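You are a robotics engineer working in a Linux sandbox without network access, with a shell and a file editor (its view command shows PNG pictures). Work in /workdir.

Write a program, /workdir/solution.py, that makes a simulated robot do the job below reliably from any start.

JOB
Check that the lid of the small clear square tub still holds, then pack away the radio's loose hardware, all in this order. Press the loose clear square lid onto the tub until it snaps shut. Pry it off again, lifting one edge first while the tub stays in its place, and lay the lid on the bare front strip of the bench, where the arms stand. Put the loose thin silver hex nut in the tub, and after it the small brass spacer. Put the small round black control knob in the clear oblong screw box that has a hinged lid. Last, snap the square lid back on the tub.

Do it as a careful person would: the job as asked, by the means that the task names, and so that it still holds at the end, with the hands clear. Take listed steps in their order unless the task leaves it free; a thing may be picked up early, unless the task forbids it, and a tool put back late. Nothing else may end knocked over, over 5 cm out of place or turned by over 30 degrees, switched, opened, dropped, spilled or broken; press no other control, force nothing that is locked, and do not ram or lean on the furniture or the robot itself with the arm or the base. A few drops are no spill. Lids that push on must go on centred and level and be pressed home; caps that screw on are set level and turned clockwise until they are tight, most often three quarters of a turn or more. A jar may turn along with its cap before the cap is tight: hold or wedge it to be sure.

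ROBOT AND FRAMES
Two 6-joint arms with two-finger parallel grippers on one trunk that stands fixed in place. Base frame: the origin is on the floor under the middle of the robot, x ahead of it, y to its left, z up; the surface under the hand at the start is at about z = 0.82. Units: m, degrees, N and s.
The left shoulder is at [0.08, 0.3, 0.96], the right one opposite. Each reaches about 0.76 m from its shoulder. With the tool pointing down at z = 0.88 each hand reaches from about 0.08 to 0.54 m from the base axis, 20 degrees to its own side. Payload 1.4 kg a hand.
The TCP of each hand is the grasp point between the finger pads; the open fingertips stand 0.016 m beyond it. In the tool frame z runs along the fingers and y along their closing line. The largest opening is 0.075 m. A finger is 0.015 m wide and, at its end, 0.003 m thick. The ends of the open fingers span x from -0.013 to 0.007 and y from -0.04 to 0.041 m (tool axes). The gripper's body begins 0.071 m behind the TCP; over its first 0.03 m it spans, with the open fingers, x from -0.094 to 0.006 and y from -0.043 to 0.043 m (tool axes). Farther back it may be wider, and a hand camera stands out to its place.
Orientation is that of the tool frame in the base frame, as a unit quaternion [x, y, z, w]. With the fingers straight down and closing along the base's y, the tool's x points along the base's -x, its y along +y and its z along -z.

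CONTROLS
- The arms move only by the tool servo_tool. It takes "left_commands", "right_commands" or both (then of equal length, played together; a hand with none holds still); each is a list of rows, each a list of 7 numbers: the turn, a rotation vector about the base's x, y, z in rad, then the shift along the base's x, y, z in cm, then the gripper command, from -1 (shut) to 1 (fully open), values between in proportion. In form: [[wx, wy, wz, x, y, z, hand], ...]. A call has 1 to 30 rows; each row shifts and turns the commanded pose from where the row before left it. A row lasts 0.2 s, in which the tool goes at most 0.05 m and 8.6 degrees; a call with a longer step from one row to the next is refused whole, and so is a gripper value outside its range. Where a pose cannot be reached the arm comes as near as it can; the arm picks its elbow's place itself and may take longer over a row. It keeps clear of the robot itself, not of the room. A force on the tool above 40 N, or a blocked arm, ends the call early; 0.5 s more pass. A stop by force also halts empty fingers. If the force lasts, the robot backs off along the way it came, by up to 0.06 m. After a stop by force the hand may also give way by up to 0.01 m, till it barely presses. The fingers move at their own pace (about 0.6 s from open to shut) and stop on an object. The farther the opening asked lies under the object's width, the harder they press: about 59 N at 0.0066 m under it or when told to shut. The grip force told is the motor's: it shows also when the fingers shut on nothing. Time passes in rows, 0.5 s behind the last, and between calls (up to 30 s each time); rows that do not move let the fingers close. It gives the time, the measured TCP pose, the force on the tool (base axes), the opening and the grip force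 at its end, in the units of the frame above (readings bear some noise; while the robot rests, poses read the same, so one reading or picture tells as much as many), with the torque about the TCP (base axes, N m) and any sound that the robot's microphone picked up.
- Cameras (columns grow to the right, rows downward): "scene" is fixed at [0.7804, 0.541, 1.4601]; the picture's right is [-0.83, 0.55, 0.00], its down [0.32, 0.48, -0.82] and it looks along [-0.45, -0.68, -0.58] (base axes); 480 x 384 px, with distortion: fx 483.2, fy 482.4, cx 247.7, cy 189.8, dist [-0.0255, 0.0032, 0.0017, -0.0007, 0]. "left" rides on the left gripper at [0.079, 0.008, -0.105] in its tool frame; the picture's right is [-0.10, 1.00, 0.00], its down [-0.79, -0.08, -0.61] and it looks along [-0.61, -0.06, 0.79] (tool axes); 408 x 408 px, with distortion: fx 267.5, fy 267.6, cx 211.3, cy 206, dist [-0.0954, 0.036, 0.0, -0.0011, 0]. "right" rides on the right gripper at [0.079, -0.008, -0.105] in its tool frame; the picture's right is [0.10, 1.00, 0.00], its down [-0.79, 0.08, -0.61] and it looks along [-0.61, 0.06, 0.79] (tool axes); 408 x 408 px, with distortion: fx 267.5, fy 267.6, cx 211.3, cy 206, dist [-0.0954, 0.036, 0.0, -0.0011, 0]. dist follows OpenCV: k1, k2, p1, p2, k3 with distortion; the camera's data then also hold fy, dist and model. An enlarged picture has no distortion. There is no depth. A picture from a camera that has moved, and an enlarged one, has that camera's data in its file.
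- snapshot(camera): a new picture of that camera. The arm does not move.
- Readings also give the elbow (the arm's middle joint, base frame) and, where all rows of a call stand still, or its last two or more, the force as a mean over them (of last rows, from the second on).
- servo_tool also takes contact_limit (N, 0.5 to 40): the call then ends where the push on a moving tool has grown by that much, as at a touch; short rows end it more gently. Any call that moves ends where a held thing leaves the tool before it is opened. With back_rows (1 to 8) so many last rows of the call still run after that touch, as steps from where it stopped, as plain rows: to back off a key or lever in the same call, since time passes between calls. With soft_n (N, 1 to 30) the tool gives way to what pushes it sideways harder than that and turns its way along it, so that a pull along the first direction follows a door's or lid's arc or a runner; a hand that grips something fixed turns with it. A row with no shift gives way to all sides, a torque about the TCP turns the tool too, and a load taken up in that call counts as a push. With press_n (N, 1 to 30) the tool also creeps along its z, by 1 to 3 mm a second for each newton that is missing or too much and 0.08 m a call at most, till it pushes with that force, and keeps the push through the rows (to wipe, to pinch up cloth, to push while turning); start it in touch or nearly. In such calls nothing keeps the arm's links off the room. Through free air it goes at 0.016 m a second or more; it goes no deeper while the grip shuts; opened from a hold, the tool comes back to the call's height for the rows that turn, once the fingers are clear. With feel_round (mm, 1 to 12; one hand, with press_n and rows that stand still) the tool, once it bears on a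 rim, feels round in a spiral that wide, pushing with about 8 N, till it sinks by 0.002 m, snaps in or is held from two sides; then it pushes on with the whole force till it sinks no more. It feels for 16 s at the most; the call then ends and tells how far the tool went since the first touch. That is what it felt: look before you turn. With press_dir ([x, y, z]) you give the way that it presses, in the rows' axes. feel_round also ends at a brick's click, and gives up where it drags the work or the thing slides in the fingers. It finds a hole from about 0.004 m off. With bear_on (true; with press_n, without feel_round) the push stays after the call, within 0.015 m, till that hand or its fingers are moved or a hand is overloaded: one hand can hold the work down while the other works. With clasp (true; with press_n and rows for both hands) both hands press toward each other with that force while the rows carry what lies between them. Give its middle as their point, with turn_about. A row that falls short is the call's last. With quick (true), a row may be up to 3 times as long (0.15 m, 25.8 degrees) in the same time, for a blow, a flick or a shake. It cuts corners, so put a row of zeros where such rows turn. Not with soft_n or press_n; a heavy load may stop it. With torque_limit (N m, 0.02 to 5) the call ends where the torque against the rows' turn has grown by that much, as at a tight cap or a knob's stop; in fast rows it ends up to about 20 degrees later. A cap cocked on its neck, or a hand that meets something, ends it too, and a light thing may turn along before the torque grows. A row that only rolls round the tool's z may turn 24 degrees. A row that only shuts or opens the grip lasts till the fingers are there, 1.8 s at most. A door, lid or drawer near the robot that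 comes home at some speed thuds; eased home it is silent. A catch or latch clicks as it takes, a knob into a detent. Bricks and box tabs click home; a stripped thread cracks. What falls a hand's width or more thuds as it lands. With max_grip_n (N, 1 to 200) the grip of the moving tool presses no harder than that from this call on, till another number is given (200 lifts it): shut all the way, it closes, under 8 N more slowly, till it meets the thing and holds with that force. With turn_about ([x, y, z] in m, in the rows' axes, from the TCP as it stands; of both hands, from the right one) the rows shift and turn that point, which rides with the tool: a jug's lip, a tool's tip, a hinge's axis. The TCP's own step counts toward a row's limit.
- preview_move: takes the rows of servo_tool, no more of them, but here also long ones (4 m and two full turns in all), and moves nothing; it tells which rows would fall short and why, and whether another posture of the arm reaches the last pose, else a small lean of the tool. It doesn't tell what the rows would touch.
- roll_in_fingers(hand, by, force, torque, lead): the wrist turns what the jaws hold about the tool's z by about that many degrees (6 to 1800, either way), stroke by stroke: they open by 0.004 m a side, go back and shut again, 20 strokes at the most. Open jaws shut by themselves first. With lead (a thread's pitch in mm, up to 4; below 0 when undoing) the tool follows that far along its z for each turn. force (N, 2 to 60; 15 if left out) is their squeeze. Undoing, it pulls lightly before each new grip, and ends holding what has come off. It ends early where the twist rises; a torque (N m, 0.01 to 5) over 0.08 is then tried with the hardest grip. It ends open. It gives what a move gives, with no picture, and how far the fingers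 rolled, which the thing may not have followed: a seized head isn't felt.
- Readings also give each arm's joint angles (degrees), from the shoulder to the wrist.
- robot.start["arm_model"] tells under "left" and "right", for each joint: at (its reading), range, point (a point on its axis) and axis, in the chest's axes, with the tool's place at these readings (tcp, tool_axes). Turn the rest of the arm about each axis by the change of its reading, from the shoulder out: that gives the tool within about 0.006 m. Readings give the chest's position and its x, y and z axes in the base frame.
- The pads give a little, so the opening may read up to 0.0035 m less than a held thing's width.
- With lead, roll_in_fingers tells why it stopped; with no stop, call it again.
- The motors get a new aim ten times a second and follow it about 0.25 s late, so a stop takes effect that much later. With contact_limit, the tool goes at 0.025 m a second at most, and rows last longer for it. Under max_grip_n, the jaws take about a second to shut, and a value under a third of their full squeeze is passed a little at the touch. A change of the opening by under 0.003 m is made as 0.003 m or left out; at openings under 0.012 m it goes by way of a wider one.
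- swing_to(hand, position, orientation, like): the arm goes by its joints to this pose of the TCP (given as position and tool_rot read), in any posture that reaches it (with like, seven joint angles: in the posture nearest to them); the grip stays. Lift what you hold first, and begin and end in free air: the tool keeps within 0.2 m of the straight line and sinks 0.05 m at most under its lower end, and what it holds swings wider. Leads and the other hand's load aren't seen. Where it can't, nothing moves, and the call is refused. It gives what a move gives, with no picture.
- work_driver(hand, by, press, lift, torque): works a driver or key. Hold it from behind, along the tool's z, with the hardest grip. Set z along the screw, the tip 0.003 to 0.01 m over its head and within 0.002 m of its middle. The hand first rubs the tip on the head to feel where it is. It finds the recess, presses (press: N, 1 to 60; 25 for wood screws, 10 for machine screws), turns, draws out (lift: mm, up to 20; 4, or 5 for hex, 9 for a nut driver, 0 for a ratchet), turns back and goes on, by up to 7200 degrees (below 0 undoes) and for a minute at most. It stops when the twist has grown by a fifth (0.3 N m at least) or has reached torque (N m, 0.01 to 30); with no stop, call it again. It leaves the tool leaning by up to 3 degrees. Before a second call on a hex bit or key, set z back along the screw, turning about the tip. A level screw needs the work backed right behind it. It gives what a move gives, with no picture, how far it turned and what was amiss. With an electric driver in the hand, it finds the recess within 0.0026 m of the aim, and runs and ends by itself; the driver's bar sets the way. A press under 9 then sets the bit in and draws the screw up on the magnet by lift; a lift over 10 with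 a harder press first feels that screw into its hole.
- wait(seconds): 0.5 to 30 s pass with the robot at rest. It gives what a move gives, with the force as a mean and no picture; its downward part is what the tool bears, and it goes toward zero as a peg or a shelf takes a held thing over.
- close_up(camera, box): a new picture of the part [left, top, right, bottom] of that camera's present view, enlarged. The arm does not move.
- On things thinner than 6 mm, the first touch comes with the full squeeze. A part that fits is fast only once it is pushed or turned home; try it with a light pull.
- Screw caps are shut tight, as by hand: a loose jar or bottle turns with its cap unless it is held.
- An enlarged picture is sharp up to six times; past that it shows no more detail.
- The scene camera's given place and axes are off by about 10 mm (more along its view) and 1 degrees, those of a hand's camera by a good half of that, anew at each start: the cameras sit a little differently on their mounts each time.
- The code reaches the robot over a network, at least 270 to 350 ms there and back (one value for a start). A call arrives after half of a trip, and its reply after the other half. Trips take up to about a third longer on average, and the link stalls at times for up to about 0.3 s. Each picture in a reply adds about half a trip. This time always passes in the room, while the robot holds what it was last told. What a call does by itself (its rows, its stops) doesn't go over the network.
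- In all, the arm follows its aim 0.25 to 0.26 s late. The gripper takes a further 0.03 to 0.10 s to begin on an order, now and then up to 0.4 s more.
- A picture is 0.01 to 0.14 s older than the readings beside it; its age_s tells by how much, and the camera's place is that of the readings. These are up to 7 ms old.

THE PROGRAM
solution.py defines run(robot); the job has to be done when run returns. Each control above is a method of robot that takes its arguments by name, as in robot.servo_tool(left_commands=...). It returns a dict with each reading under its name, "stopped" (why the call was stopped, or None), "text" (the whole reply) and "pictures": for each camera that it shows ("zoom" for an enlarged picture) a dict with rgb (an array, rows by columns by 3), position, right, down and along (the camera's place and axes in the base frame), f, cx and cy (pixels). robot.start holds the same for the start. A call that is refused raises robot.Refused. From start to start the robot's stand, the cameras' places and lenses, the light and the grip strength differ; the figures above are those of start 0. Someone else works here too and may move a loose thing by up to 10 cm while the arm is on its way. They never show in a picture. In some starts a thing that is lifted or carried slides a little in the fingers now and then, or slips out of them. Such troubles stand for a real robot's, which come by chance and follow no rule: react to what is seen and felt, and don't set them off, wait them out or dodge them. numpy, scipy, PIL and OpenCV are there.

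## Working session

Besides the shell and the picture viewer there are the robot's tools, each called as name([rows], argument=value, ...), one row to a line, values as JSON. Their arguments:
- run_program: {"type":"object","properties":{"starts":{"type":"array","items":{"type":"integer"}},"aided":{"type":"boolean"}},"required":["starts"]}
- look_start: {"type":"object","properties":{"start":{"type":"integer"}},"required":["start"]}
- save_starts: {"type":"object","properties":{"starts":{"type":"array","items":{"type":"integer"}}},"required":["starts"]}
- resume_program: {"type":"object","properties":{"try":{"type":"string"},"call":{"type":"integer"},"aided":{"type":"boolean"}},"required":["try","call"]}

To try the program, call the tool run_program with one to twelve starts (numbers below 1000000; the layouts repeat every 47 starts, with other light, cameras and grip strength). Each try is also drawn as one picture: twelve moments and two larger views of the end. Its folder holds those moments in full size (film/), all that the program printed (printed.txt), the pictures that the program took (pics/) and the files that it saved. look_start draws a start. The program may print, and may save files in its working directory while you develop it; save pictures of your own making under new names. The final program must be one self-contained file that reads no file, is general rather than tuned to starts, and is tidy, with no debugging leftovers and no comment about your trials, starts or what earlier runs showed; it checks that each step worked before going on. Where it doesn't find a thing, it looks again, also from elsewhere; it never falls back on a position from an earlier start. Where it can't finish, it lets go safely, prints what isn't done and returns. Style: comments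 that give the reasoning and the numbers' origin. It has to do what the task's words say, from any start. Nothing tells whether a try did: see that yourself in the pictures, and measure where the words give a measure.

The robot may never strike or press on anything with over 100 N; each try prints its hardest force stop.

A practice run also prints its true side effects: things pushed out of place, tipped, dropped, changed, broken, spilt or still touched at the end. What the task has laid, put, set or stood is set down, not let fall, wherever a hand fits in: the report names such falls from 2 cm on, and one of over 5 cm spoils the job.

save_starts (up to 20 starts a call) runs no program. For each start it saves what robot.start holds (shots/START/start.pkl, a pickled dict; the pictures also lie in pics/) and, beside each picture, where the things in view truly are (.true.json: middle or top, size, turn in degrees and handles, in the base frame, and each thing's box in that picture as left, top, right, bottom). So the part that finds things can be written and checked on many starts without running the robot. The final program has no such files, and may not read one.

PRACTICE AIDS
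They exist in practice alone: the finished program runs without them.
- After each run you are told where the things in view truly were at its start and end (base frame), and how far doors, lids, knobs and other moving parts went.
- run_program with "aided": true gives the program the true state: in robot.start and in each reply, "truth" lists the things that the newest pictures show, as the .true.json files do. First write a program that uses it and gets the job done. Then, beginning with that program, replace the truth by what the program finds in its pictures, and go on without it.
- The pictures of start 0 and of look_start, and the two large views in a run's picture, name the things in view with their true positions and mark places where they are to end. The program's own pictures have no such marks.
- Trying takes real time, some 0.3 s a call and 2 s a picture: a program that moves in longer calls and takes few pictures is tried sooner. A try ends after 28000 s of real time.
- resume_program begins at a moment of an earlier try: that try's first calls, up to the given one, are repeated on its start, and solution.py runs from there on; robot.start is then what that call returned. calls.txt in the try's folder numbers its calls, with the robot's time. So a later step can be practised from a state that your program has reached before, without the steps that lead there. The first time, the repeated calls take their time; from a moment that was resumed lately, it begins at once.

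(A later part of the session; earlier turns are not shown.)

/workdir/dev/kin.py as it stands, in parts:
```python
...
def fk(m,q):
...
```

View /workdir/m0.png

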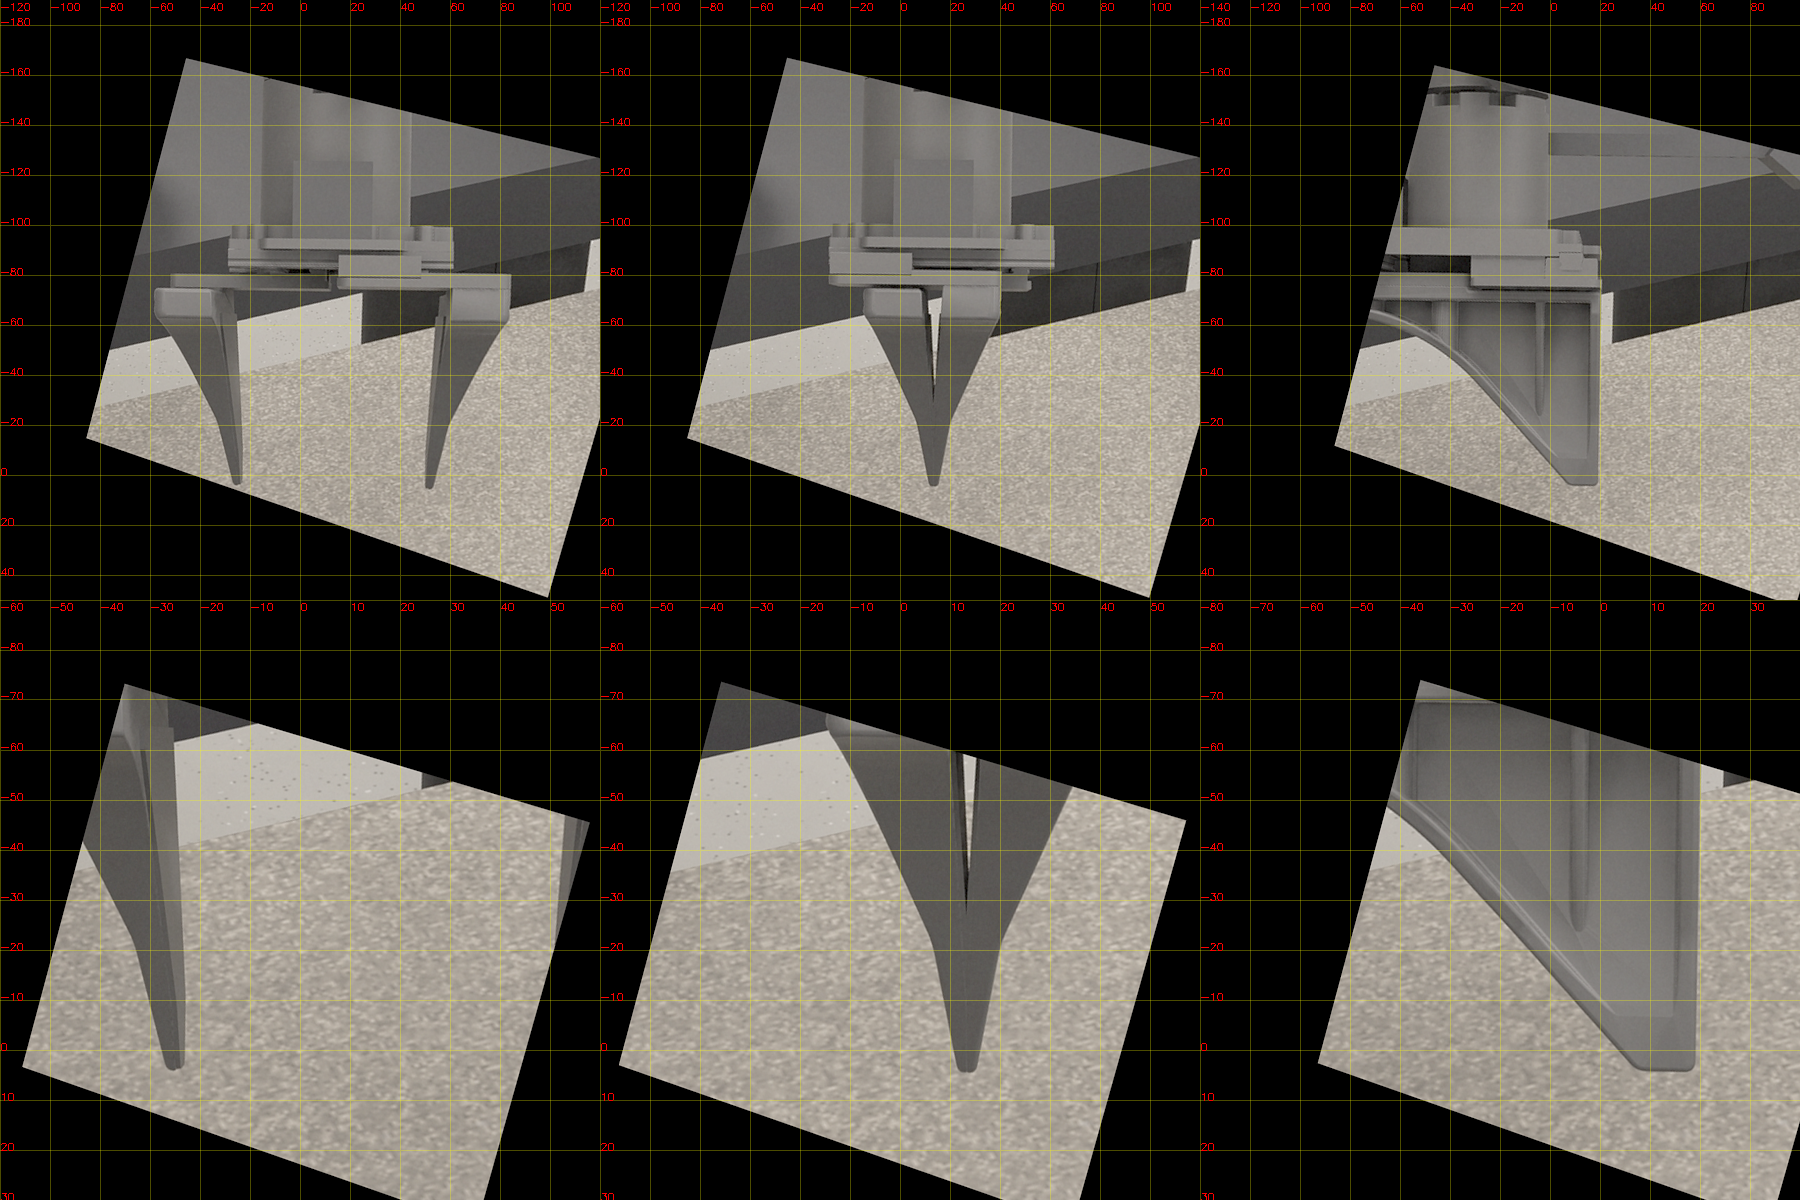

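```bash
cd /workdir; cat > dev/fric.py <<'E'
import sys; sys.path.insert(0,'dev')
from kin import *
for run in sys.argv[1:]:
    L=pickle.load(open(run+'/log.pkl','rb')); S=L[0][2]; AM=S['arm_model']; h='right'
    def pose(r): return np.array(r[h+'_position']),Rot.from_quat(r[h+'_tool_rot']).as_matrix()
    def ik(p,R,q):
        q=q.copy()
        for i in range(8):
            a,A,ax,pt=fk(AM[h],q); Jm=np.c_[np.cross(ax,a-pt),ax].T
            q+=np.degrees(np.linalg.solve(Jm,np.r_[p-a,Rot.from_matrix(R@A.T).as_rotvec()]))
        return q
    p,R=pose(S); qc0=np.array(S[h+'_joint angles'])[J]; qm0=qc0
    for n,k,r in L[1:]:
        if n!='servo_tool' or h+'_commands' not in k: continue
        if 'out of reach' in r['text']: break
        for row in k[h+'_commands']:
            p=p+np.array(row[3:6])/100; R=Rot.from_rotvec(row[:3]).as_matrix()@R
        q=np.array(r[h+'_joint angles'])[J]
        qc=ik(p,R,q); qm=(ik(*pose(r),q)+q)/2
        if r['time_s']>17 and (run==sys.argv[1] and not 31<r['time_s']<35 or r['time_s']>56): print('dc',qc-qc0,'dq',qm-qm0,'c-q',qc-qm)
        qc0,qm0=qc,qm
E
python3 dev/fric.py runs/006_start4 runs/006_start9
```

```text
dc [0. 0. 0. 0. 0. 0.] dq [-0.02 -0.06  0.02 -0.02 -0.   -0.02] c-q [ 0.12  0.01  0.01 -0.03  0.03  0.02]
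dc [ 0.    0.21 -0.32  0.1   0.    0.  ] dq [ 0.02  0.1  -0.07  0.07  0.    0.02] c-q [ 0.11  0.11 -0.24 -0.    0.03  0.  ]
dc [ 0.    0.21 -0.32  0.11  0.    0.  ] dq [-0.   -0.04  0.05 -0.07 -0.   -0.  ] c-q [ 0.11  0.37 -0.61  0.17  0.03  0.  ]
dc [ 0.    0.21 -0.32  0.11  0.    0.  ] dq [ 0.06  0.15 -0.57  0.16 -0.06 -0.05] c-q [ 0.05  0.43 -0.36  0.12  0.08  0.05]
dc [ 0.    0.21 -0.32  0.11  0.    0.  ] dq [-0.08  0.13 -0.34  0.16  0.    0.03] c-q [ 0.13  0.52 -0.34  0.07  0.08  0.02]
dc [ 0.    0.21 -0.32  0.11  0.    0.  ] dq [ 0.11  0.37 -0.36 -0.01  0.    0.  ] c-q [ 0.02  0.36 -0.3   0.18  0.08  0.02]
dc [ 0.    0.21 -0.32  0.11  0.    0.  ] dq [-0.1   0.1  -0.29  0.13 -0.    0.01] c-q [ 0.12  0.47 -0.34  0.17  0.08  0.01]
dc [-0.   -0.21  0.32 -0.11 -0.   -0.  ] dq [ 0.09  0.01 -0.02 -0.03  0.   -0.02] c-q [0.03 0.25 0.01 0.09 0.08 0.03]
dc [-0.   -0.21  0.32 -0.11 -0.   -0.  ] dq [-0.03  0.02 -0.03  0.01  0.    0.03] c-q [ 0.06  0.02  0.36 -0.03  0.08  0.  ]
dc [-0.   -0.21  0.32 -0.11 -0.   -0.  ] dq [-0.09 -0.1   0.23 -0.03  0.   -0.04] c-q [ 0.15 -0.1   0.45 -0.11  0.08  0.04]
dc [-0.   -0.21  0.32 -0.11 -0.   -0.  ] dq [ 0.06 -0.    0.34 -0.01  0.06  0.06] c-q [ 0.09 -0.31  0.43 -0.2   0.03 -0.02]
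dc [-0.   -0.21  0.32 -0.11 -0.   -0.  ] dq [-0.   -0.01  0.02 -0.01 -0.   -0.  ] c-q [ 0.09 -0.51  0.73 -0.3   0.03 -0.02]
dc [-0.   -0.21  0.32 -0.1  -0.   -0.  ] dq [ 0.04  0.01  0.27 -0.02 -0.06 -0.07] c-q [ 0.05 -0.73  0.77 -0.38  0.08  0.05]
dc [ 0.15 -0.    0.    0.    0.    0.15] dq [ 0.09 -0.04  0.41 -0.11  0.    0.09] c-q [ 0.1  -0.69  0.37 -0.28  0.08  0.1 ]
dc [ 0.15  0.   -0.    0.    0.    0.15] dq [ 0.2   0.    0.01 -0.01 -0.    0.14] c-q [ 0.38 -0.65  0.28 -0.17  0.09  0.33]
dc [ 0.15  0.   -0.    0.    0.    0.15] dq [ 0.19 -0.02  0.    0.02 -0.    0.14] c-q [ 0.34 -0.64  0.28 -0.19  0.09  0.34]
dc [-0.15 -0.    0.   -0.   -0.   -0.15] dq [-0.07  0.1  -0.12  0.14  0.06  0.04] c-q [ 0.26 -0.74  0.41 -0.33  0.03  0.15]
dc [-0.15 -0.    0.   -0.   -0.   -0.15] dq [-0.1  -0.04  0.05 -0.12 -0.06 -0.06] c-q [ 0.21 -0.69  0.35 -0.21  0.09  0.06]
dc [-0.15 -0.    0.   -0.   -0.   -0.15] dq [-0.1  -0.01  0.02  0.04  0.    0.01] c-q [ 0.17 -0.68  0.34 -0.26  0.09 -0.1 ]
dc [-0.15 -0.    0.   -0.   -0.   -0.15] dq [-0.04  0.02  0.09 -0.1   0.   -0.09] c-q [ 0.05 -0.7   0.26 -0.16  0.08 -0.16]
dc [-0.15 -0.    0.   -0.   -0.   -0.15] dq [ 0.01  0.03 -0.05  0.08 -0.    0.06] c-q [-0.1  -0.73  0.31 -0.24  0.08 -0.37]
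dc [-0.15  0.   -0.   -0.   -0.   -0.15] dq [-0.07  0.    0.01 -0.01  0.   -0.07] c-q [-0.18 -0.73  0.3  -0.24  0.08 -0.45]
dc [ 0.   -0.06 -0.14  0.21  0.    0.  ] dq [-0.01 -0.01  0.01  0.    0.   -0.06] c-q [-0.17 -0.78  0.15 -0.03  0.08 -0.38]
dc [-0.   -0.06 -0.15  0.21  0.   -0.  ] dq [-0.01 -0.13 -0.03  0.12  0.   -0.01] c-q [-0.16 -0.71  0.04  0.06  0.08 -0.38]
dc [-0.   -0.06 -0.15  0.21  0.   -0.  ] dq [-0.   -0.03  0.02  0.06  0.   -0.  ] c-q [-0.16 -0.74 -0.13  0.2   0.08 -0.38]
dc [ 0.   -0.06 -0.15  0.21  0.    0.  ] dq [-0.   -0.07  0.07  0.05  0.   -0.  ] c-q [-0.16 -0.72 -0.35  0.36  0.08 -0.38]
dc [-0.   -0.06 -0.15  0.21  0.   -0.  ] dq [-0.    0.   -0.17  0.28  0.    0.  ] c-q [-0.16 -0.78 -0.33  0.29  0.08 -0.38]
dc [ 0.   -0.06 -0.15  0.21  0.    0.  ] dq [-0.02  0.05 -0.16  0.28 -0.    0.04] c-q [-0.14 -0.89 -0.31  0.22  0.08 -0.41]
dc [-0.    0.06  0.15 -0.21  0.   -0.  ] dq [ 0.05 -0.02  0.07 -0.11  0.06 -0.01] c-q [-0.18 -0.81 -0.24  0.12  0.03 -0.4 ]
dc [ 0.    0.06  0.15 -0.21  0.    0.  ] dq [ 0.    0.01 -0.02  0.01 -0.    0.  ] c-q [-0.18 -0.76 -0.07 -0.09  0.03 -0.4 ]
dc [-0.    0.06  0.15 -0.21  0.   -0.  ] dq [-0.09 -0.01  0.01 -0.1   0.    0.02] c-q [-0.1  -0.69  0.07 -0.2   0.03 -0.42]
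dc [ 0.    0.06  0.15 -0.21  0.    0.  ] dq [ 0.05 -0.    0.03 -0.13 -0.06 -0.  ] c-q [-0.15 -0.63  0.19 -0.27  0.08 -0.42]
dc [ 0.    0.06  0.15 -0.21  0.    0.  ] dq [-0.01  0.02 -0.01 -0.16  0.   -0.01] c-q [-0.14 -0.59  0.35 -0.32  0.08 -0.41]
dc [-0.    0.06  0.14 -0.21  0.   -0.  ] dq [-0.01  0.04  0.24 -0.27  0.   -0.01] c-q [-0.12 -0.56  0.25 -0.25  0.08 -0.4 ]
dc [ 0.27 -1.28 -8.61 10.12 -0.46  0.27] dq [ 0.24 -1.07 -7.91  9.68 -0.11 -0.14] c-q [-0.09 -0.77 -0.44  0.19 -0.27  0.01]
dc [11.77  1.9  -2.79  0.89 -0.   11.77] dq [11.49  0.14 -2.51  0.77 -0.16 11.22] c-q [ 0.19  0.99 -0.72  0.31 -0.11  0.56]
dc [  5.38 -11.79  16.33  -4.54  -0.     5.38] dq [  5.45 -10.14  15.03  -3.8   -0.06   5.5 ] c-q [ 0.12 -0.66  0.58 -0.43 -0.05  0.44]
dc [ 10.47  10.86 -14.96   4.1   -0.    10.47] dq [ 10.45   9.49 -13.86   3.49  -0.19  10.77] c-q [ 0.14  0.71 -0.51  0.19  0.15  0.14]
dc [  0.95  19.36 -31.26  11.89  -0.     0.95] dq [  0.83  19.47 -31.39  11.87  -0.02   0.93] c-q [ 0.26  0.6  -0.38  0.21  0.17  0.16]
dc [  6.15  11.53 -14.16   2.63  -0.     6.15] dq [  6.32  11.66 -14.82   3.08  -0.05   6.21] c-q [ 0.1   0.47  0.29 -0.24  0.22  0.1 ]
dc [ 8.32  4.03 -7.72  3.69 -0.    8.32] dq [ 8.29  4.1  -7.29  2.92 -0.15  8.18] c-q [ 0.14  0.4  -0.14  0.53  0.37  0.24]
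dc [ -1.09  -8.55  16.13  -7.59   0.   -31.09] dq [ -0.69  -7.    15.42  -6.69   0.3  -30.7 ] c-q [-0.26 -1.15  0.58 -0.37  0.08 -0.14]
dc [ -2.49  -4.58   8.28  -3.7    0.   -32.49] dq [ -2.52  -5.07   8.9   -4.01   0.07 -32.13] c-q [-0.22 -0.65 -0.04 -0.06  0.01 -0.5 ]
dc [  2.33  -3.99   7.    -3.01   0.   -27.67] dq [  1.83  -3.72   6.8   -2.82   0.04 -27.99] c-q [ 0.27 -0.93  0.16 -0.25 -0.03 -0.18]
dc [ -6.81 -13.24  16.84 -21.85  -8.32  24.53] dq [ -6.35 -13.29  16.51 -21.61  -8.12  24.04] c-q [-0.19 -0.88  0.5  -0.5  -0.23  0.31]
dc [-4.92 -1.99  3.21 -2.96  8.34 23.74] dq [-4.93 -1.98  3.18 -3.05  7.63 23.29] c-q [-0.18 -0.89  0.52 -0.41  0.48  0.76]
dc [ 0.27 -1.47 -8.55  9.79  0.34  0.15] dq [ 0.2  -1.43 -8.02  9.49 -0.    0.04] c-q [-0.04 -0.45 -0.31  0.02  0.32 -0.08]
dc [11.77  1.9  -2.79  0.89 -0.   11.77] dq [11.47  0.86 -2.88  0.82 -0.07 11.31] c-q [ 0.27  0.6  -0.22  0.09  0.39  0.37]
dc [  5.38 -11.79  16.33  -4.54  -0.     5.38] dq [  5.31 -10.72  15.82  -4.37  -0.07   5.36] c-q [ 0.34 -0.47  0.28 -0.08  0.46  0.4 ]
dc [ 10.47  10.86 -14.97   4.1   -0.    10.47] dq [ 10.7    9.71 -14.     3.52  -0.09  10.76] c-q [ 0.11  0.69 -0.69  0.51  0.55  0.11]
dc [  0.95  19.37 -31.28  11.91  -0.     0.95] dq [  0.8   19.01 -30.71  11.62  -0.05   0.91] c-q [ 0.25  1.05 -1.25  0.79  0.6   0.15]
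dc [  6.15  11.54 -14.2    2.65  -0.     6.15] dq [  6.4   11.23 -13.82   2.42   0.02   6.24] c-q [ 0.    1.36 -1.63  1.02  0.58  0.06]
dc [ 8.32  4.06 -7.77  3.71 -0.    8.32] dq [ 8.27  3.4  -6.39  2.81  0.07  8.28] c-q [ 0.05  2.02 -3.01  1.92  0.51  0.1 ]
dc [ -1.08  -8.6   16.23  -7.63   0.   -31.08] dq [ -0.79  -5.69  12.99  -5.54   0.43 -30.75] c-q [-0.24 -0.88  0.22 -0.18  0.08 -0.23]
dc [ -2.49  -4.6    8.32  -3.72   0.   -32.49] dq [ -2.69  -4.59   8.33  -3.72   0.02 -32.46] c-q [-0.04 -0.89  0.21 -0.17  0.06 -0.26]
dc [  2.33  -4.     7.02  -3.02   0.   -27.67] dq [  1.99  -3.74   6.57  -2.84   0.08 -27.56] c-q [ 0.3  -1.16  0.66 -0.35 -0.02 -0.37]
dc [ -6.81 -13.24  16.84 -21.85  -8.31  24.53] dq [ -6.4  -13.81  17.41 -22.09  -8.05  23.92] c-q [-0.11 -0.59  0.09 -0.12 -0.28  0.24]
dc [-4.92 -1.98  3.19 -2.96  8.34 23.74] dq [-4.81 -1.81  2.9  -2.66  7.93 23.61] c-q [-0.21 -0.76  0.38 -0.41  0.13  0.37]
```

```bash
cd /workdir; cat > dev/reach.py <<'E'
import sys; sys.path.insert(0,'dev')
from kin import *
from scipy.optimize import minimize
AM=pickle.load(open('shots/4/start.pkl','rb'))['arm_model']
def hull(gap):
    P=[]
    for s in (-1,1):
        g=gap/2
        for z,x0,th in [(16,-6,2),(7,-13,4),(-4,-23,6),(-15,-33,10),(-25,-43,14),(-36,-53,19),(-52,-80,26),(-62,-80,26)]:
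            for x in np.linspace(x0,6,4): P+= [(x,s*g,z),(x,s*(g+th),z)]
        for x in np.linspace(-94,6,8):
            for z in (-64,-87): P.append((x,s*max(45,g+33),z))
    for y in np.linspace(-45,45,6):
        for x in (-94,6): P.append((x,y,-68))
    for z in (-100,-130,-160,-190):
        for a in np.arange(0,6.28,0.5): P.append((-44+30*np.cos(a),30*np.sin(a),z))
    for x in (70,100):
        for y in (-20,20):
            for z in (-100,-130): P.append((x,y,z))
    return np.array(P)/1e3
H=hull(17)
def sdbox(P,c,h,yaw):
    R=Rot.from_euler('z',yaw,degrees=True).as_matrix(); d=np.abs((P-c)@R)-h
    return np.linalg.norm(np.maximum(d,0),axis=1)+np.minimum(d.max(1),0)
Rb=Rot.from_euler('z',-72,degrees=True).as_matrix()
for dx,dy in [(-.05,-.05),(0,-.05),(0,0),(0,.05),(.05,0)]:
  box=np.array([.723+dx,-.014+dy,.834]); rad=np.array([.61+dx,-.044+dy,.845])
  for h in ('left','right'):
    lim=np.array(AM[h]['range'])[J]+np.array([[3,-3],[3,-3],[10,-3],[3,-3],[3,-3],[3,-3]])
    def parts(q):
        p,R,_,_=fk(AM[h],q); P=H@R.T+p; k=p+R@[0,0,.011]; kb=(k-box)@Rb
        walls=np.min([sdbox(P,box+Rb@c,hh,-72) for c,hh in [([0,.0275,0],[.0405,.001,.0125]),([0,-.0275,0],[.0405,.001,.0125]),([.0395,0,0],[.001,.0285,.0125]),([-.0395,0,0],[.001,.0285,.0125]),([0,.038,.042],[.0405,.006,.03])]],axis=0)
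        return k,kb,R,np.r_[sdbox(P,rad,[.091,.0475,.0235],-90).min()-.008,walls.min()-.004,P[:,2].min()-.827,.0385-.0085-.005-abs(kb[0]),.0265-.0085-.005-abs(kb[1])]
    best=[]
    for roll in (-100,-60,0,60,100):
      for w in (70,110):
        az=np.degrees(np.arctan2(abs(box[1]-(.3 if h=='left' else -.3)),box[0]-.06))
        s=minimize(lambda q:parts(q)[0][2]*1e3,[az,60,35,30,w,roll],bounds=lim,constraints={'type':'ineq','fun':lambda q:parts(q)[3]*1e3},method='SLSQP',options={'maxiter':120})
        if parts(s.x)[3].min()>-5e-4: best.append((s.fun,s.x))
    best.sort(key=lambda a:a[0])
    for f,q in best[:1]:
        k,kb,R,c=parts(q); print(dx,dy,h,'fall mm',round(f-823-8),'q',q.round(),'kb',(kb*1e3).round(),'tilt',np.degrees(np.arccos(-R[2,2])).round(),'x_z',R[2,0].round(2),'c',(c*1e3).round(),flush=True)
    if not best: print(dx,dy,h,'none')
E
time OMP_NUM_THREADS=1 python3 dev/reach.py
```

```text
-0.05 -0.05 left fall mm 9 q [28. 82. 15. 31. 83.  0.] kb [-13.  -2.   6.] tilt 52.0 x_z -0.79 c [-0. -0.  0. 12. 11.]
-0.05 -0.05 right fall mm 5 q [ 13.  81.  14.  44.  56. -46.] kb [14.  9.  2.] tilt 51.0 x_z -0.76 c [-0. -0. -0. 11.  4.]
0 -0.05 left fall mm 26 q [ 23.  86.  14.  21.  59. -60.] kb [-25.  -0.  23.] tilt 64.0 x_z -0.66 c [-0.  1.  0.  0. 13.]
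0 -0.05 right fall mm 19 q [ 17.  81.  14.  47.  98. 100.] kb [12. -8. 16.] tilt 40.0 x_z 0.0 c [-0. -0. 12. 13.  5.]
0 0 left fall mm 20 q [23. 83. 14. 26. 84. -4.] kb [-22.  -1.  17.] tilt 57.0 x_z -0.84 c [-0.  0.  0.  3. 12.]
0 0 right fall mm 24 q [20. 81. 14. 42. 98. 99.] kb [ 25. -10.  21.] tilt 44.0 x_z 0.0 c [-0. -0. 17.  0.  3.]
0 0.05 left fall mm 15 q [ 19.  76.  25.  26.  81. -11.] kb [-17.  -2.  12.] tilt 53.0 x_z -0.8 c [-0. -0.  4.  8. 11.]
0 0.05 right fall mm 30 q [ 24.  83.  14.  36. 100.  99.] kb [ 25. -13.  27.] tilt 49.0 x_z -0.0 c [-0.  4. 23. -0.  0.]
0.05 0 left fall mm 43 q [ 19.  86.  14.  16.  59. -75.] kb [-25. -11.  40.] tilt 68.0 x_z -0.46 c [-0. 13. 27. -0.  2.]
0.05 0 right fall mm 45 q [ 20.  85.  14.  24. 102.  97.] kb [ 25. -13.  42.] tilt 59.0 x_z -0.0 c [-0. 15. 37. -0.  0.]
real	0m59.273s
user	0m59.085s
sys	0m0.072s
```

```bash
cd /workdir; mkdir -p src; cat > src/10_views.py <<'E'
import cv2
import numpy as np
from scipy.optimize import least_squares, minimize
from scipy.spatial.transform import Rotation

BENCH = 0.82                 # height of the bench top; the map is built on this plane
UP = np.array([0.0, 0.0, 1.0])


class Failed(Exception):
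    """A step cannot be finished; the message says why."""


def turn(vector):
    return Rotation.from_rotvec(vector).as_matrix()


def turn_between(a, b):
    """The rotation vector, in base axes, that takes orientation a to b."""
    return Rotation.from_matrix(b @ a.T).as_rotvec()


def about(axis, degrees):
    return Rotation.from_euler(axis, degrees, degrees=True).as_matrix()


def tool_axes(yaw=0.0, lean=0.0):
    """Fingers down, then leaning `lean` degrees so that they point towards the heading `yaw`.
    The closing line stays level and across that heading."""
    return about("z", yaw) @ about("y", -lean) @ np.diag([-1.0, 1.0, -1.0])


def nearest_angle(angle, wanted, period):
    """The angle equal to `angle` modulo `period` that lies nearest to `wanted`."""
    return wanted + (angle - wanted + period / 2) % period - period / 2


def blur(image, sigma):
    return cv2.GaussianBlur(image, (0, 0), sigma)


# ------------------------------------------------------------------ pictures

class View:
    """A picture with its camera: axes R (right, down, along as columns) and place t."""

    def __init__(self, picture, pose=None):
        self.rgb = picture["rgb"].astype(np.float32)
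        self.gray = self.rgb.mean(axis=2)
        self.K = np.array([[picture["f"], 0, picture["cx"]],
                           [0, picture.get("fy", picture["f"]), picture["cy"]], [0, 0, 1.0]])
        self.dist = np.array(picture.get("dist", np.zeros(5)), float)
        axes = np.c_[picture["right"], picture["down"], picture["along"]]
        self.told = Rotation.from_matrix(axes).as_matrix(), np.array(picture["position"], float)
        self.R, self.t = pose or self.told

    def project(self, points):
        local = (points - self.t) @ self.R
        depth = np.maximum(local[..., 2], 1e-3)
        # The lens model holds only inside the picture; the clip keeps far points outside of it.
        x, y = np.clip(local[..., 0] / depth, -2, 2), np.clip(local[..., 1] / depth, -2, 2)
        k1, k2, p1, p2, _ = self.dist
        r2 = x * x + y * y
        radial = 1 + k1 * r2 + k2 * r2 * r2
        u = x * radial + 2 * p1 * x * y + p2 * (r2 + 2 * x * x)
        v = y * radial + 2 * p2 * x * y + p1 * (r2 + 2 * y * y)
        return np.stack([u * self.K[0, 0] + self.K[0, 2], v * self.K[1, 1] + self.K[1, 2]], -1)

    def sample(self, image, points):
        """Values of an image of this view at a 2-D array of points in space; 0 outside."""
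        uv = self.project(points).astype(np.float32)
        return cv2.remap(image, uv[..., 0], uv[..., 1], cv2.INTER_LINEAR)

    def ground(self, z=BENCH):
        """Where the middle of the view meets the plane z. For a hand camera, whose lower half
        the gripper fills, the middle of the upper half."""
        ray = self.R @ np.linalg.solve(self.K, [self.gray.shape[1] / 2, self.gray.shape[0] * 0.35, 1])
        return self.t + ray * (z - self.t[2]) / min(ray[2], -0.2)


def level_grid(centre, half, step):
    """Points of a level square patch about `centre`: columns run along x, rows along y."""
    ticks = np.arange(-half, half + step / 2, step)
    x, y = np.meshgrid(ticks, ticks)
    return np.stack([x, y, np.zeros_like(x)], -1) + centre


def meet_bench(R, t, rays):
    """Where camera rays meet the bench; R and t may be one pose or one for each ray."""
    world = np.einsum("...ij,...j->...i", R, rays)
    return t[..., :2] + world[:, :2] * (BENCH - t[..., 2:]) / world[:, 2:]


class Speckle:
    """The bench's speckle in one view, as SIFT features of its top-down projection."""
    STEP = 0.0005            # about the hand cameras' pixel on the bench

    def __init__(self, view):
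        self.view = view
        grid = level_grid(view.ground(), 0.16, self.STEP)
        top = view.sample(view.gray, grid)
        # Equalise the contrast, and leave out the dark gripper and what lies outside the picture.
        lit = (top > 0.45 * np.percentile(top[top > 0], 80)).astype(np.uint8)
        detail = (top - blur(top, 5)) / (blur(top, 5) + 10)
        detail /= np.sqrt(blur(detail ** 2, 8)) + 0.01
        points, self.words = cv2.SIFT_create(3000, contrastThreshold=0.02).detectAndCompute(
            np.clip(128 + 40 * detail, 0, 255).astype(np.uint8), cv2.erode(lit, np.ones((15, 15))))
        pixels = np.array([p.pt for p in points]).reshape(-1, 2)
        self.rays = (grid[0, 0] + np.c_[pixels * self.STEP, np.zeros(len(pixels))] - view.t) @ view.R

    def places(self):
        return meet_bench(self.view.R, self.view.t, self.rays)

    def match(self, other):
        """Index pairs of the features that both views show and that lie in one plane."""
        none = np.zeros((0, 2), int)
        if min(len(self.rays), len(other.rays)) < 20:
            return none
        here, there = self.places(), other.places()
        pairs = np.array([(a.queryIdx, a.trainIdx)
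                          for a, b in cv2.BFMatcher().knnMatch(self.words, other.words, k=2)
                          if a.distance < 0.8 * b.distance], int).reshape(-1, 2)
        # 6 degrees of reading error at 0.3 m, in both views: more than that is a false match.
        pairs = pairs[np.linalg.norm(here[pairs[:, 0]] - there[pairs[:, 1]], axis=1) < 0.06]
        if len(pairs) < 20:
            return none
        _, fits = cv2.findHomography(here[pairs[:, 0]] * 1e3, there[pairs[:, 1]] * 1e3, cv2.RANSAC, 0.6)
        return pairs[fits.ravel() > 0] if fits is not None and fits.sum() >= 20 else none
E
cat > dev/tips.py <<'E'
import pickle,sys
exec(open('src/10_views.py').read())
np.set_printoptions(precision=2,suppress=True,linewidth=170)
ims=[]
for s in range(0,48,4):
    S=pickle.load(open(f'shots/{s}/start.pkl','rb'))
    for h in ('left','right'):
        v=View(S['pictures'][h]); ims.append(cv2.resize(S['pictures'][h]['rgb'][130:290,60:360,::-1],None,fx=1.3,fy=1.3))
cv2.imwrite('m0.png',np.vstack([np.hstack(ims[i:i+4]) for i in range(0,24,4)]))
E
python3 dev/tips.py
```

```text
(no output)
```

View /workdir/m0.png

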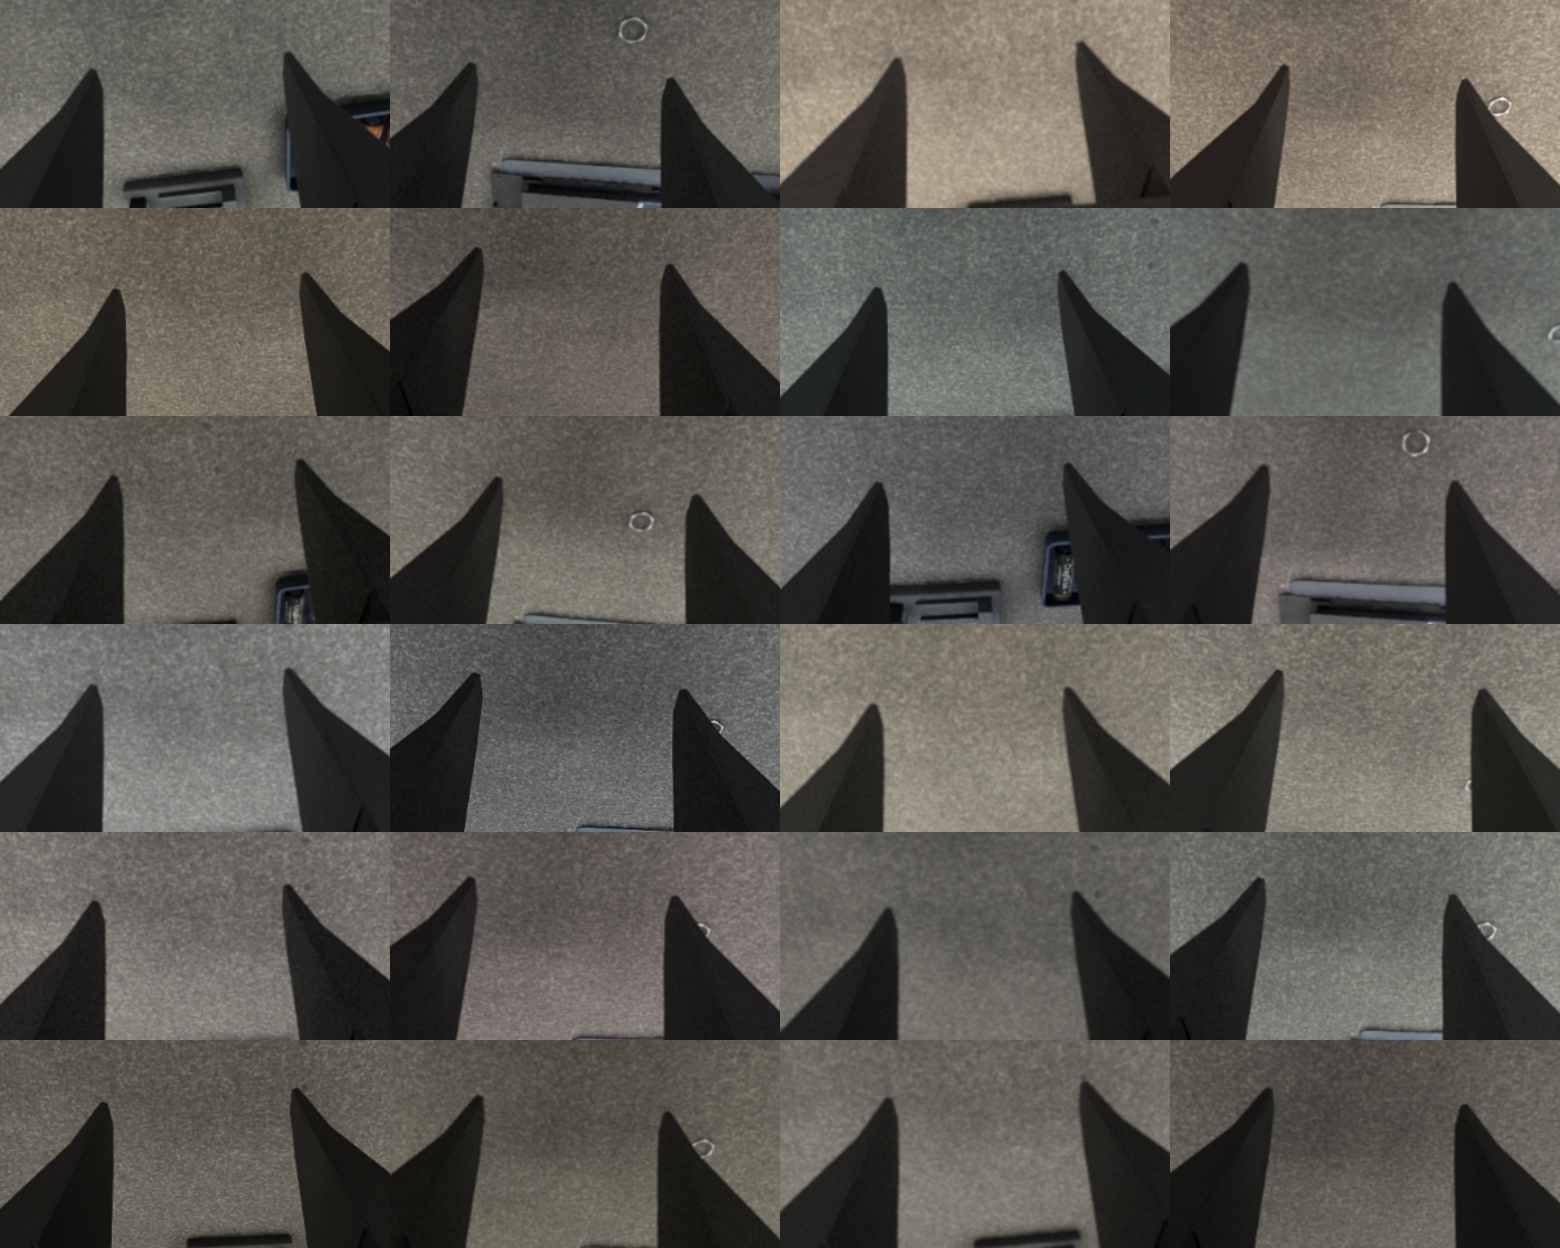

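```bash
cd /workdir; cat > dev/tips.py <<'E'
import pickle,sys
exec(open('src/10_views.py').read())
np.set_printoptions(precision=2,suppress=True,linewidth=170)
def fingertip(view, side):
    step=0.0001
    grid=level_grid(np.array([0.004,side*0.0385,0.016]),0.018,step)
    top=view.sample(view.gray,grid)
    dark,light=np.percentile(top,4),np.percentile(top[:,200:],60)
    n,labels,stats,_=cv2.connectedComponentsWithStats((blur(top,2)<(dark+light)/2).astype(np.uint8))
    finger=labels==1+np.argmax(stats[1:,cv2.CC_STAT_AREA])
    end=np.flatnonzero(finger.sum(axis=0)>=10)[-1]
    rows=np.nonzero(finger[:,end-20:end+1])[0]
    return grid[0,0]+[end*step,rows.mean()*step,0]
def intool(v,r,h):
    R=Rotation.from_quat(r[h+'_tool_rot']).as_matrix(); v.R,v.t=R.T@v.R,R.T@(v.t-r[h+'_position']); return v
for h in ('left','right'):
    A=[];C=[]
    for s in range(49):
        S=pickle.load(open(f'shots/{s}/start.pkl','rb'))
        v=intool(View(S['pictures'][h]),S,h); C.append(np.r_[v.t*1e3,v.R.ravel()])
        a,b=fingertip(v,-1)*1e3,fingertip(v,1)*1e3
        A.append([(a[0]+b[0])/2,(a[1]+b[1])/2,(b[1]-a[1])/2,b[0]-a[0]])
    A=np.array(A); print(h,A.mean(0),A.std(0),A.min(0),A.max(0)); print(np.mean(C,0).round(4).tolist(),np.std(C,0)[:4])
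for run in ('runs/006_start4','runs/006_start9'):
  L=pickle.load(open(run+'/log.pkl','rb')); last=L[0][2]
  for i,(n,k,r) in enumerate(L[:22]):
    if 'left_position' in r: last=r
    if n in('snapshot','close_up') and last[k['camera']+'_finger_gap']>0.07:
        h=k['camera']; v=intool(View(list(r['pictures'].values())[0]),last,h); print(n,h,fingertip(v,-1)*1e3,fingertip(v,1)*1e3, v.K[0,0],v.K[1,1])
E
python3 dev/tips.py
```

```text
left [ 4.72  0.2  40.   -0.12] [4.56 3.91 1.7  0.59] [-4.75 -7.14 37.32 -1.1 ] [17.75  7.34 45.44  1.3 ]
[79.2111, 7.75, -105.6119, -0.0976, -0.7872, -0.6089, 0.9952, -0.0772, -0.0598, 0.0001, -0.6118, 0.791] [0.5  0.28 0.37 0.  ]
right [ 5.99 -0.32 40.04  0.01] [4.38 3.61 1.91 0.45] [ -5.05 -10.02  36.54  -0.9 ] [14.25  6.9  43.8   0.9 ]
[79.3027, -7.7216, -105.0097, 0.0976, -0.7871, -0.609, 0.9952, 0.0771, 0.0598, -0.0001, -0.612, 0.7909] [0.32 0.23 0.23 0.  ]
snapshot left [  9.7  -31.82  16.  ] [ 9.9  42.81 16.  ] 267.5 267.6
close_up left [  9.7 -31.9  16. ] [22.   52.58 16.  ] 528.6 528.6
snapshot right [  0.9  -33.92  16.  ] [ 1.2  42.53 16.  ] 267.5 267.6
close_up right [  0.9  -33.77  16.  ] [22.   51.61 16.  ] 528.6 528.6
snapshot left [  2.9  -39.09  16.  ] [ 2.1  37.71 16.  ] 267.5 267.6
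close_up left [  2.9  -38.92  16.  ] [22.   52.42 16.  ] 528.6 528.6
snapshot right [  7.8  -38.41  16.  ] [ 8.6 38.5 16. ] 267.5 267.6
close_up right [  7.8  -38.25  16.  ] [22.   51.34 16.  ] 528.6 528.6
```

```bash
cd /workdir; cat > dev/tips2.py <<'E'
exec(open('dev/tips.py').read().split("for h in ('left','right'):")[0])
ims=[]
for run in ('runs/006_start4','runs/006_start9'):
  L=pickle.load(open(run+'/log.pkl','rb')); last=L[0][2]
  for i,(n,k,r) in enumerate(L[:22]):
    if 'left_position' in r: last=r
    if n in('close_up',):
        h=k['camera']; v=intool(View(list(r['pictures'].values())[0]),last,h); g=last[h+'_finger_gap']
        grid=level_grid(np.array([0.004,-g/2,0.016]),0.012,0.0001)
        top=v.sample(v.gray,grid); ims.append(top)
        m=blur(top,2)<(np.percentile(top,4)+np.percentile(top[:,200:],60))/2
        end=np.flatnonzero(m.sum(0)>=10)[-1]; rows=np.nonzero(m[:,end-20:end+1])[0]
        print(h,g,(grid[0,0]+[end*1e-4,rows.mean()*1e-4,0])*1e3, m[:,end-20].sum()*0.1)
cv2.imwrite('m0.png',np.vstack([np.hstack(ims[i:i+8]) for i in (0,8)])*1.5)
E
python3 dev/tips2.py
```

```text
left 0.075 [  9.7  -31.89  16.  ] 4.5
left 0.049 [  9.7  -19.51  16.  ] 4.0
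left 0.0229 [ 9.6  -7.14 16.  ] 3.6
left 0.0 [ 9.8   5.52 16.  ] 4.5
right 0.075 [  0.9  -33.76  16.  ] 4.0
right 0.049 [  0.9  -21.14  16.  ] 3.7
right 0.0229 [ 1.1 -8.5 16. ] 3.5
right 0.0 [ 1.2   4.36 16.  ] 4.5
left 0.075 [  2.9  -38.92  16.  ] 4.5
left 0.049 [  2.8  -26.26  16.  ] 4.3
left 0.023 [  2.6 -13.6  16. ] 3.8000000000000003
left 0.0 [ 2.5  -0.73 16.  ] 4.5
right 0.075 [  7.8  -38.25  16.  ] 4.1000000000000005
right 0.049 [  8.   -25.29  16.  ] 3.7
right 0.023 [  8.1  -12.56  16.  ] 3.4000000000000004
right 0.0 [ 8.1   0.39 16.  ] 4.6000000000000005[ WARN:0@0.408] global loadsave.cpp:1063 imwrite_ Unsupported depth image for selected encoder is fallbacked to CV_8U.
```

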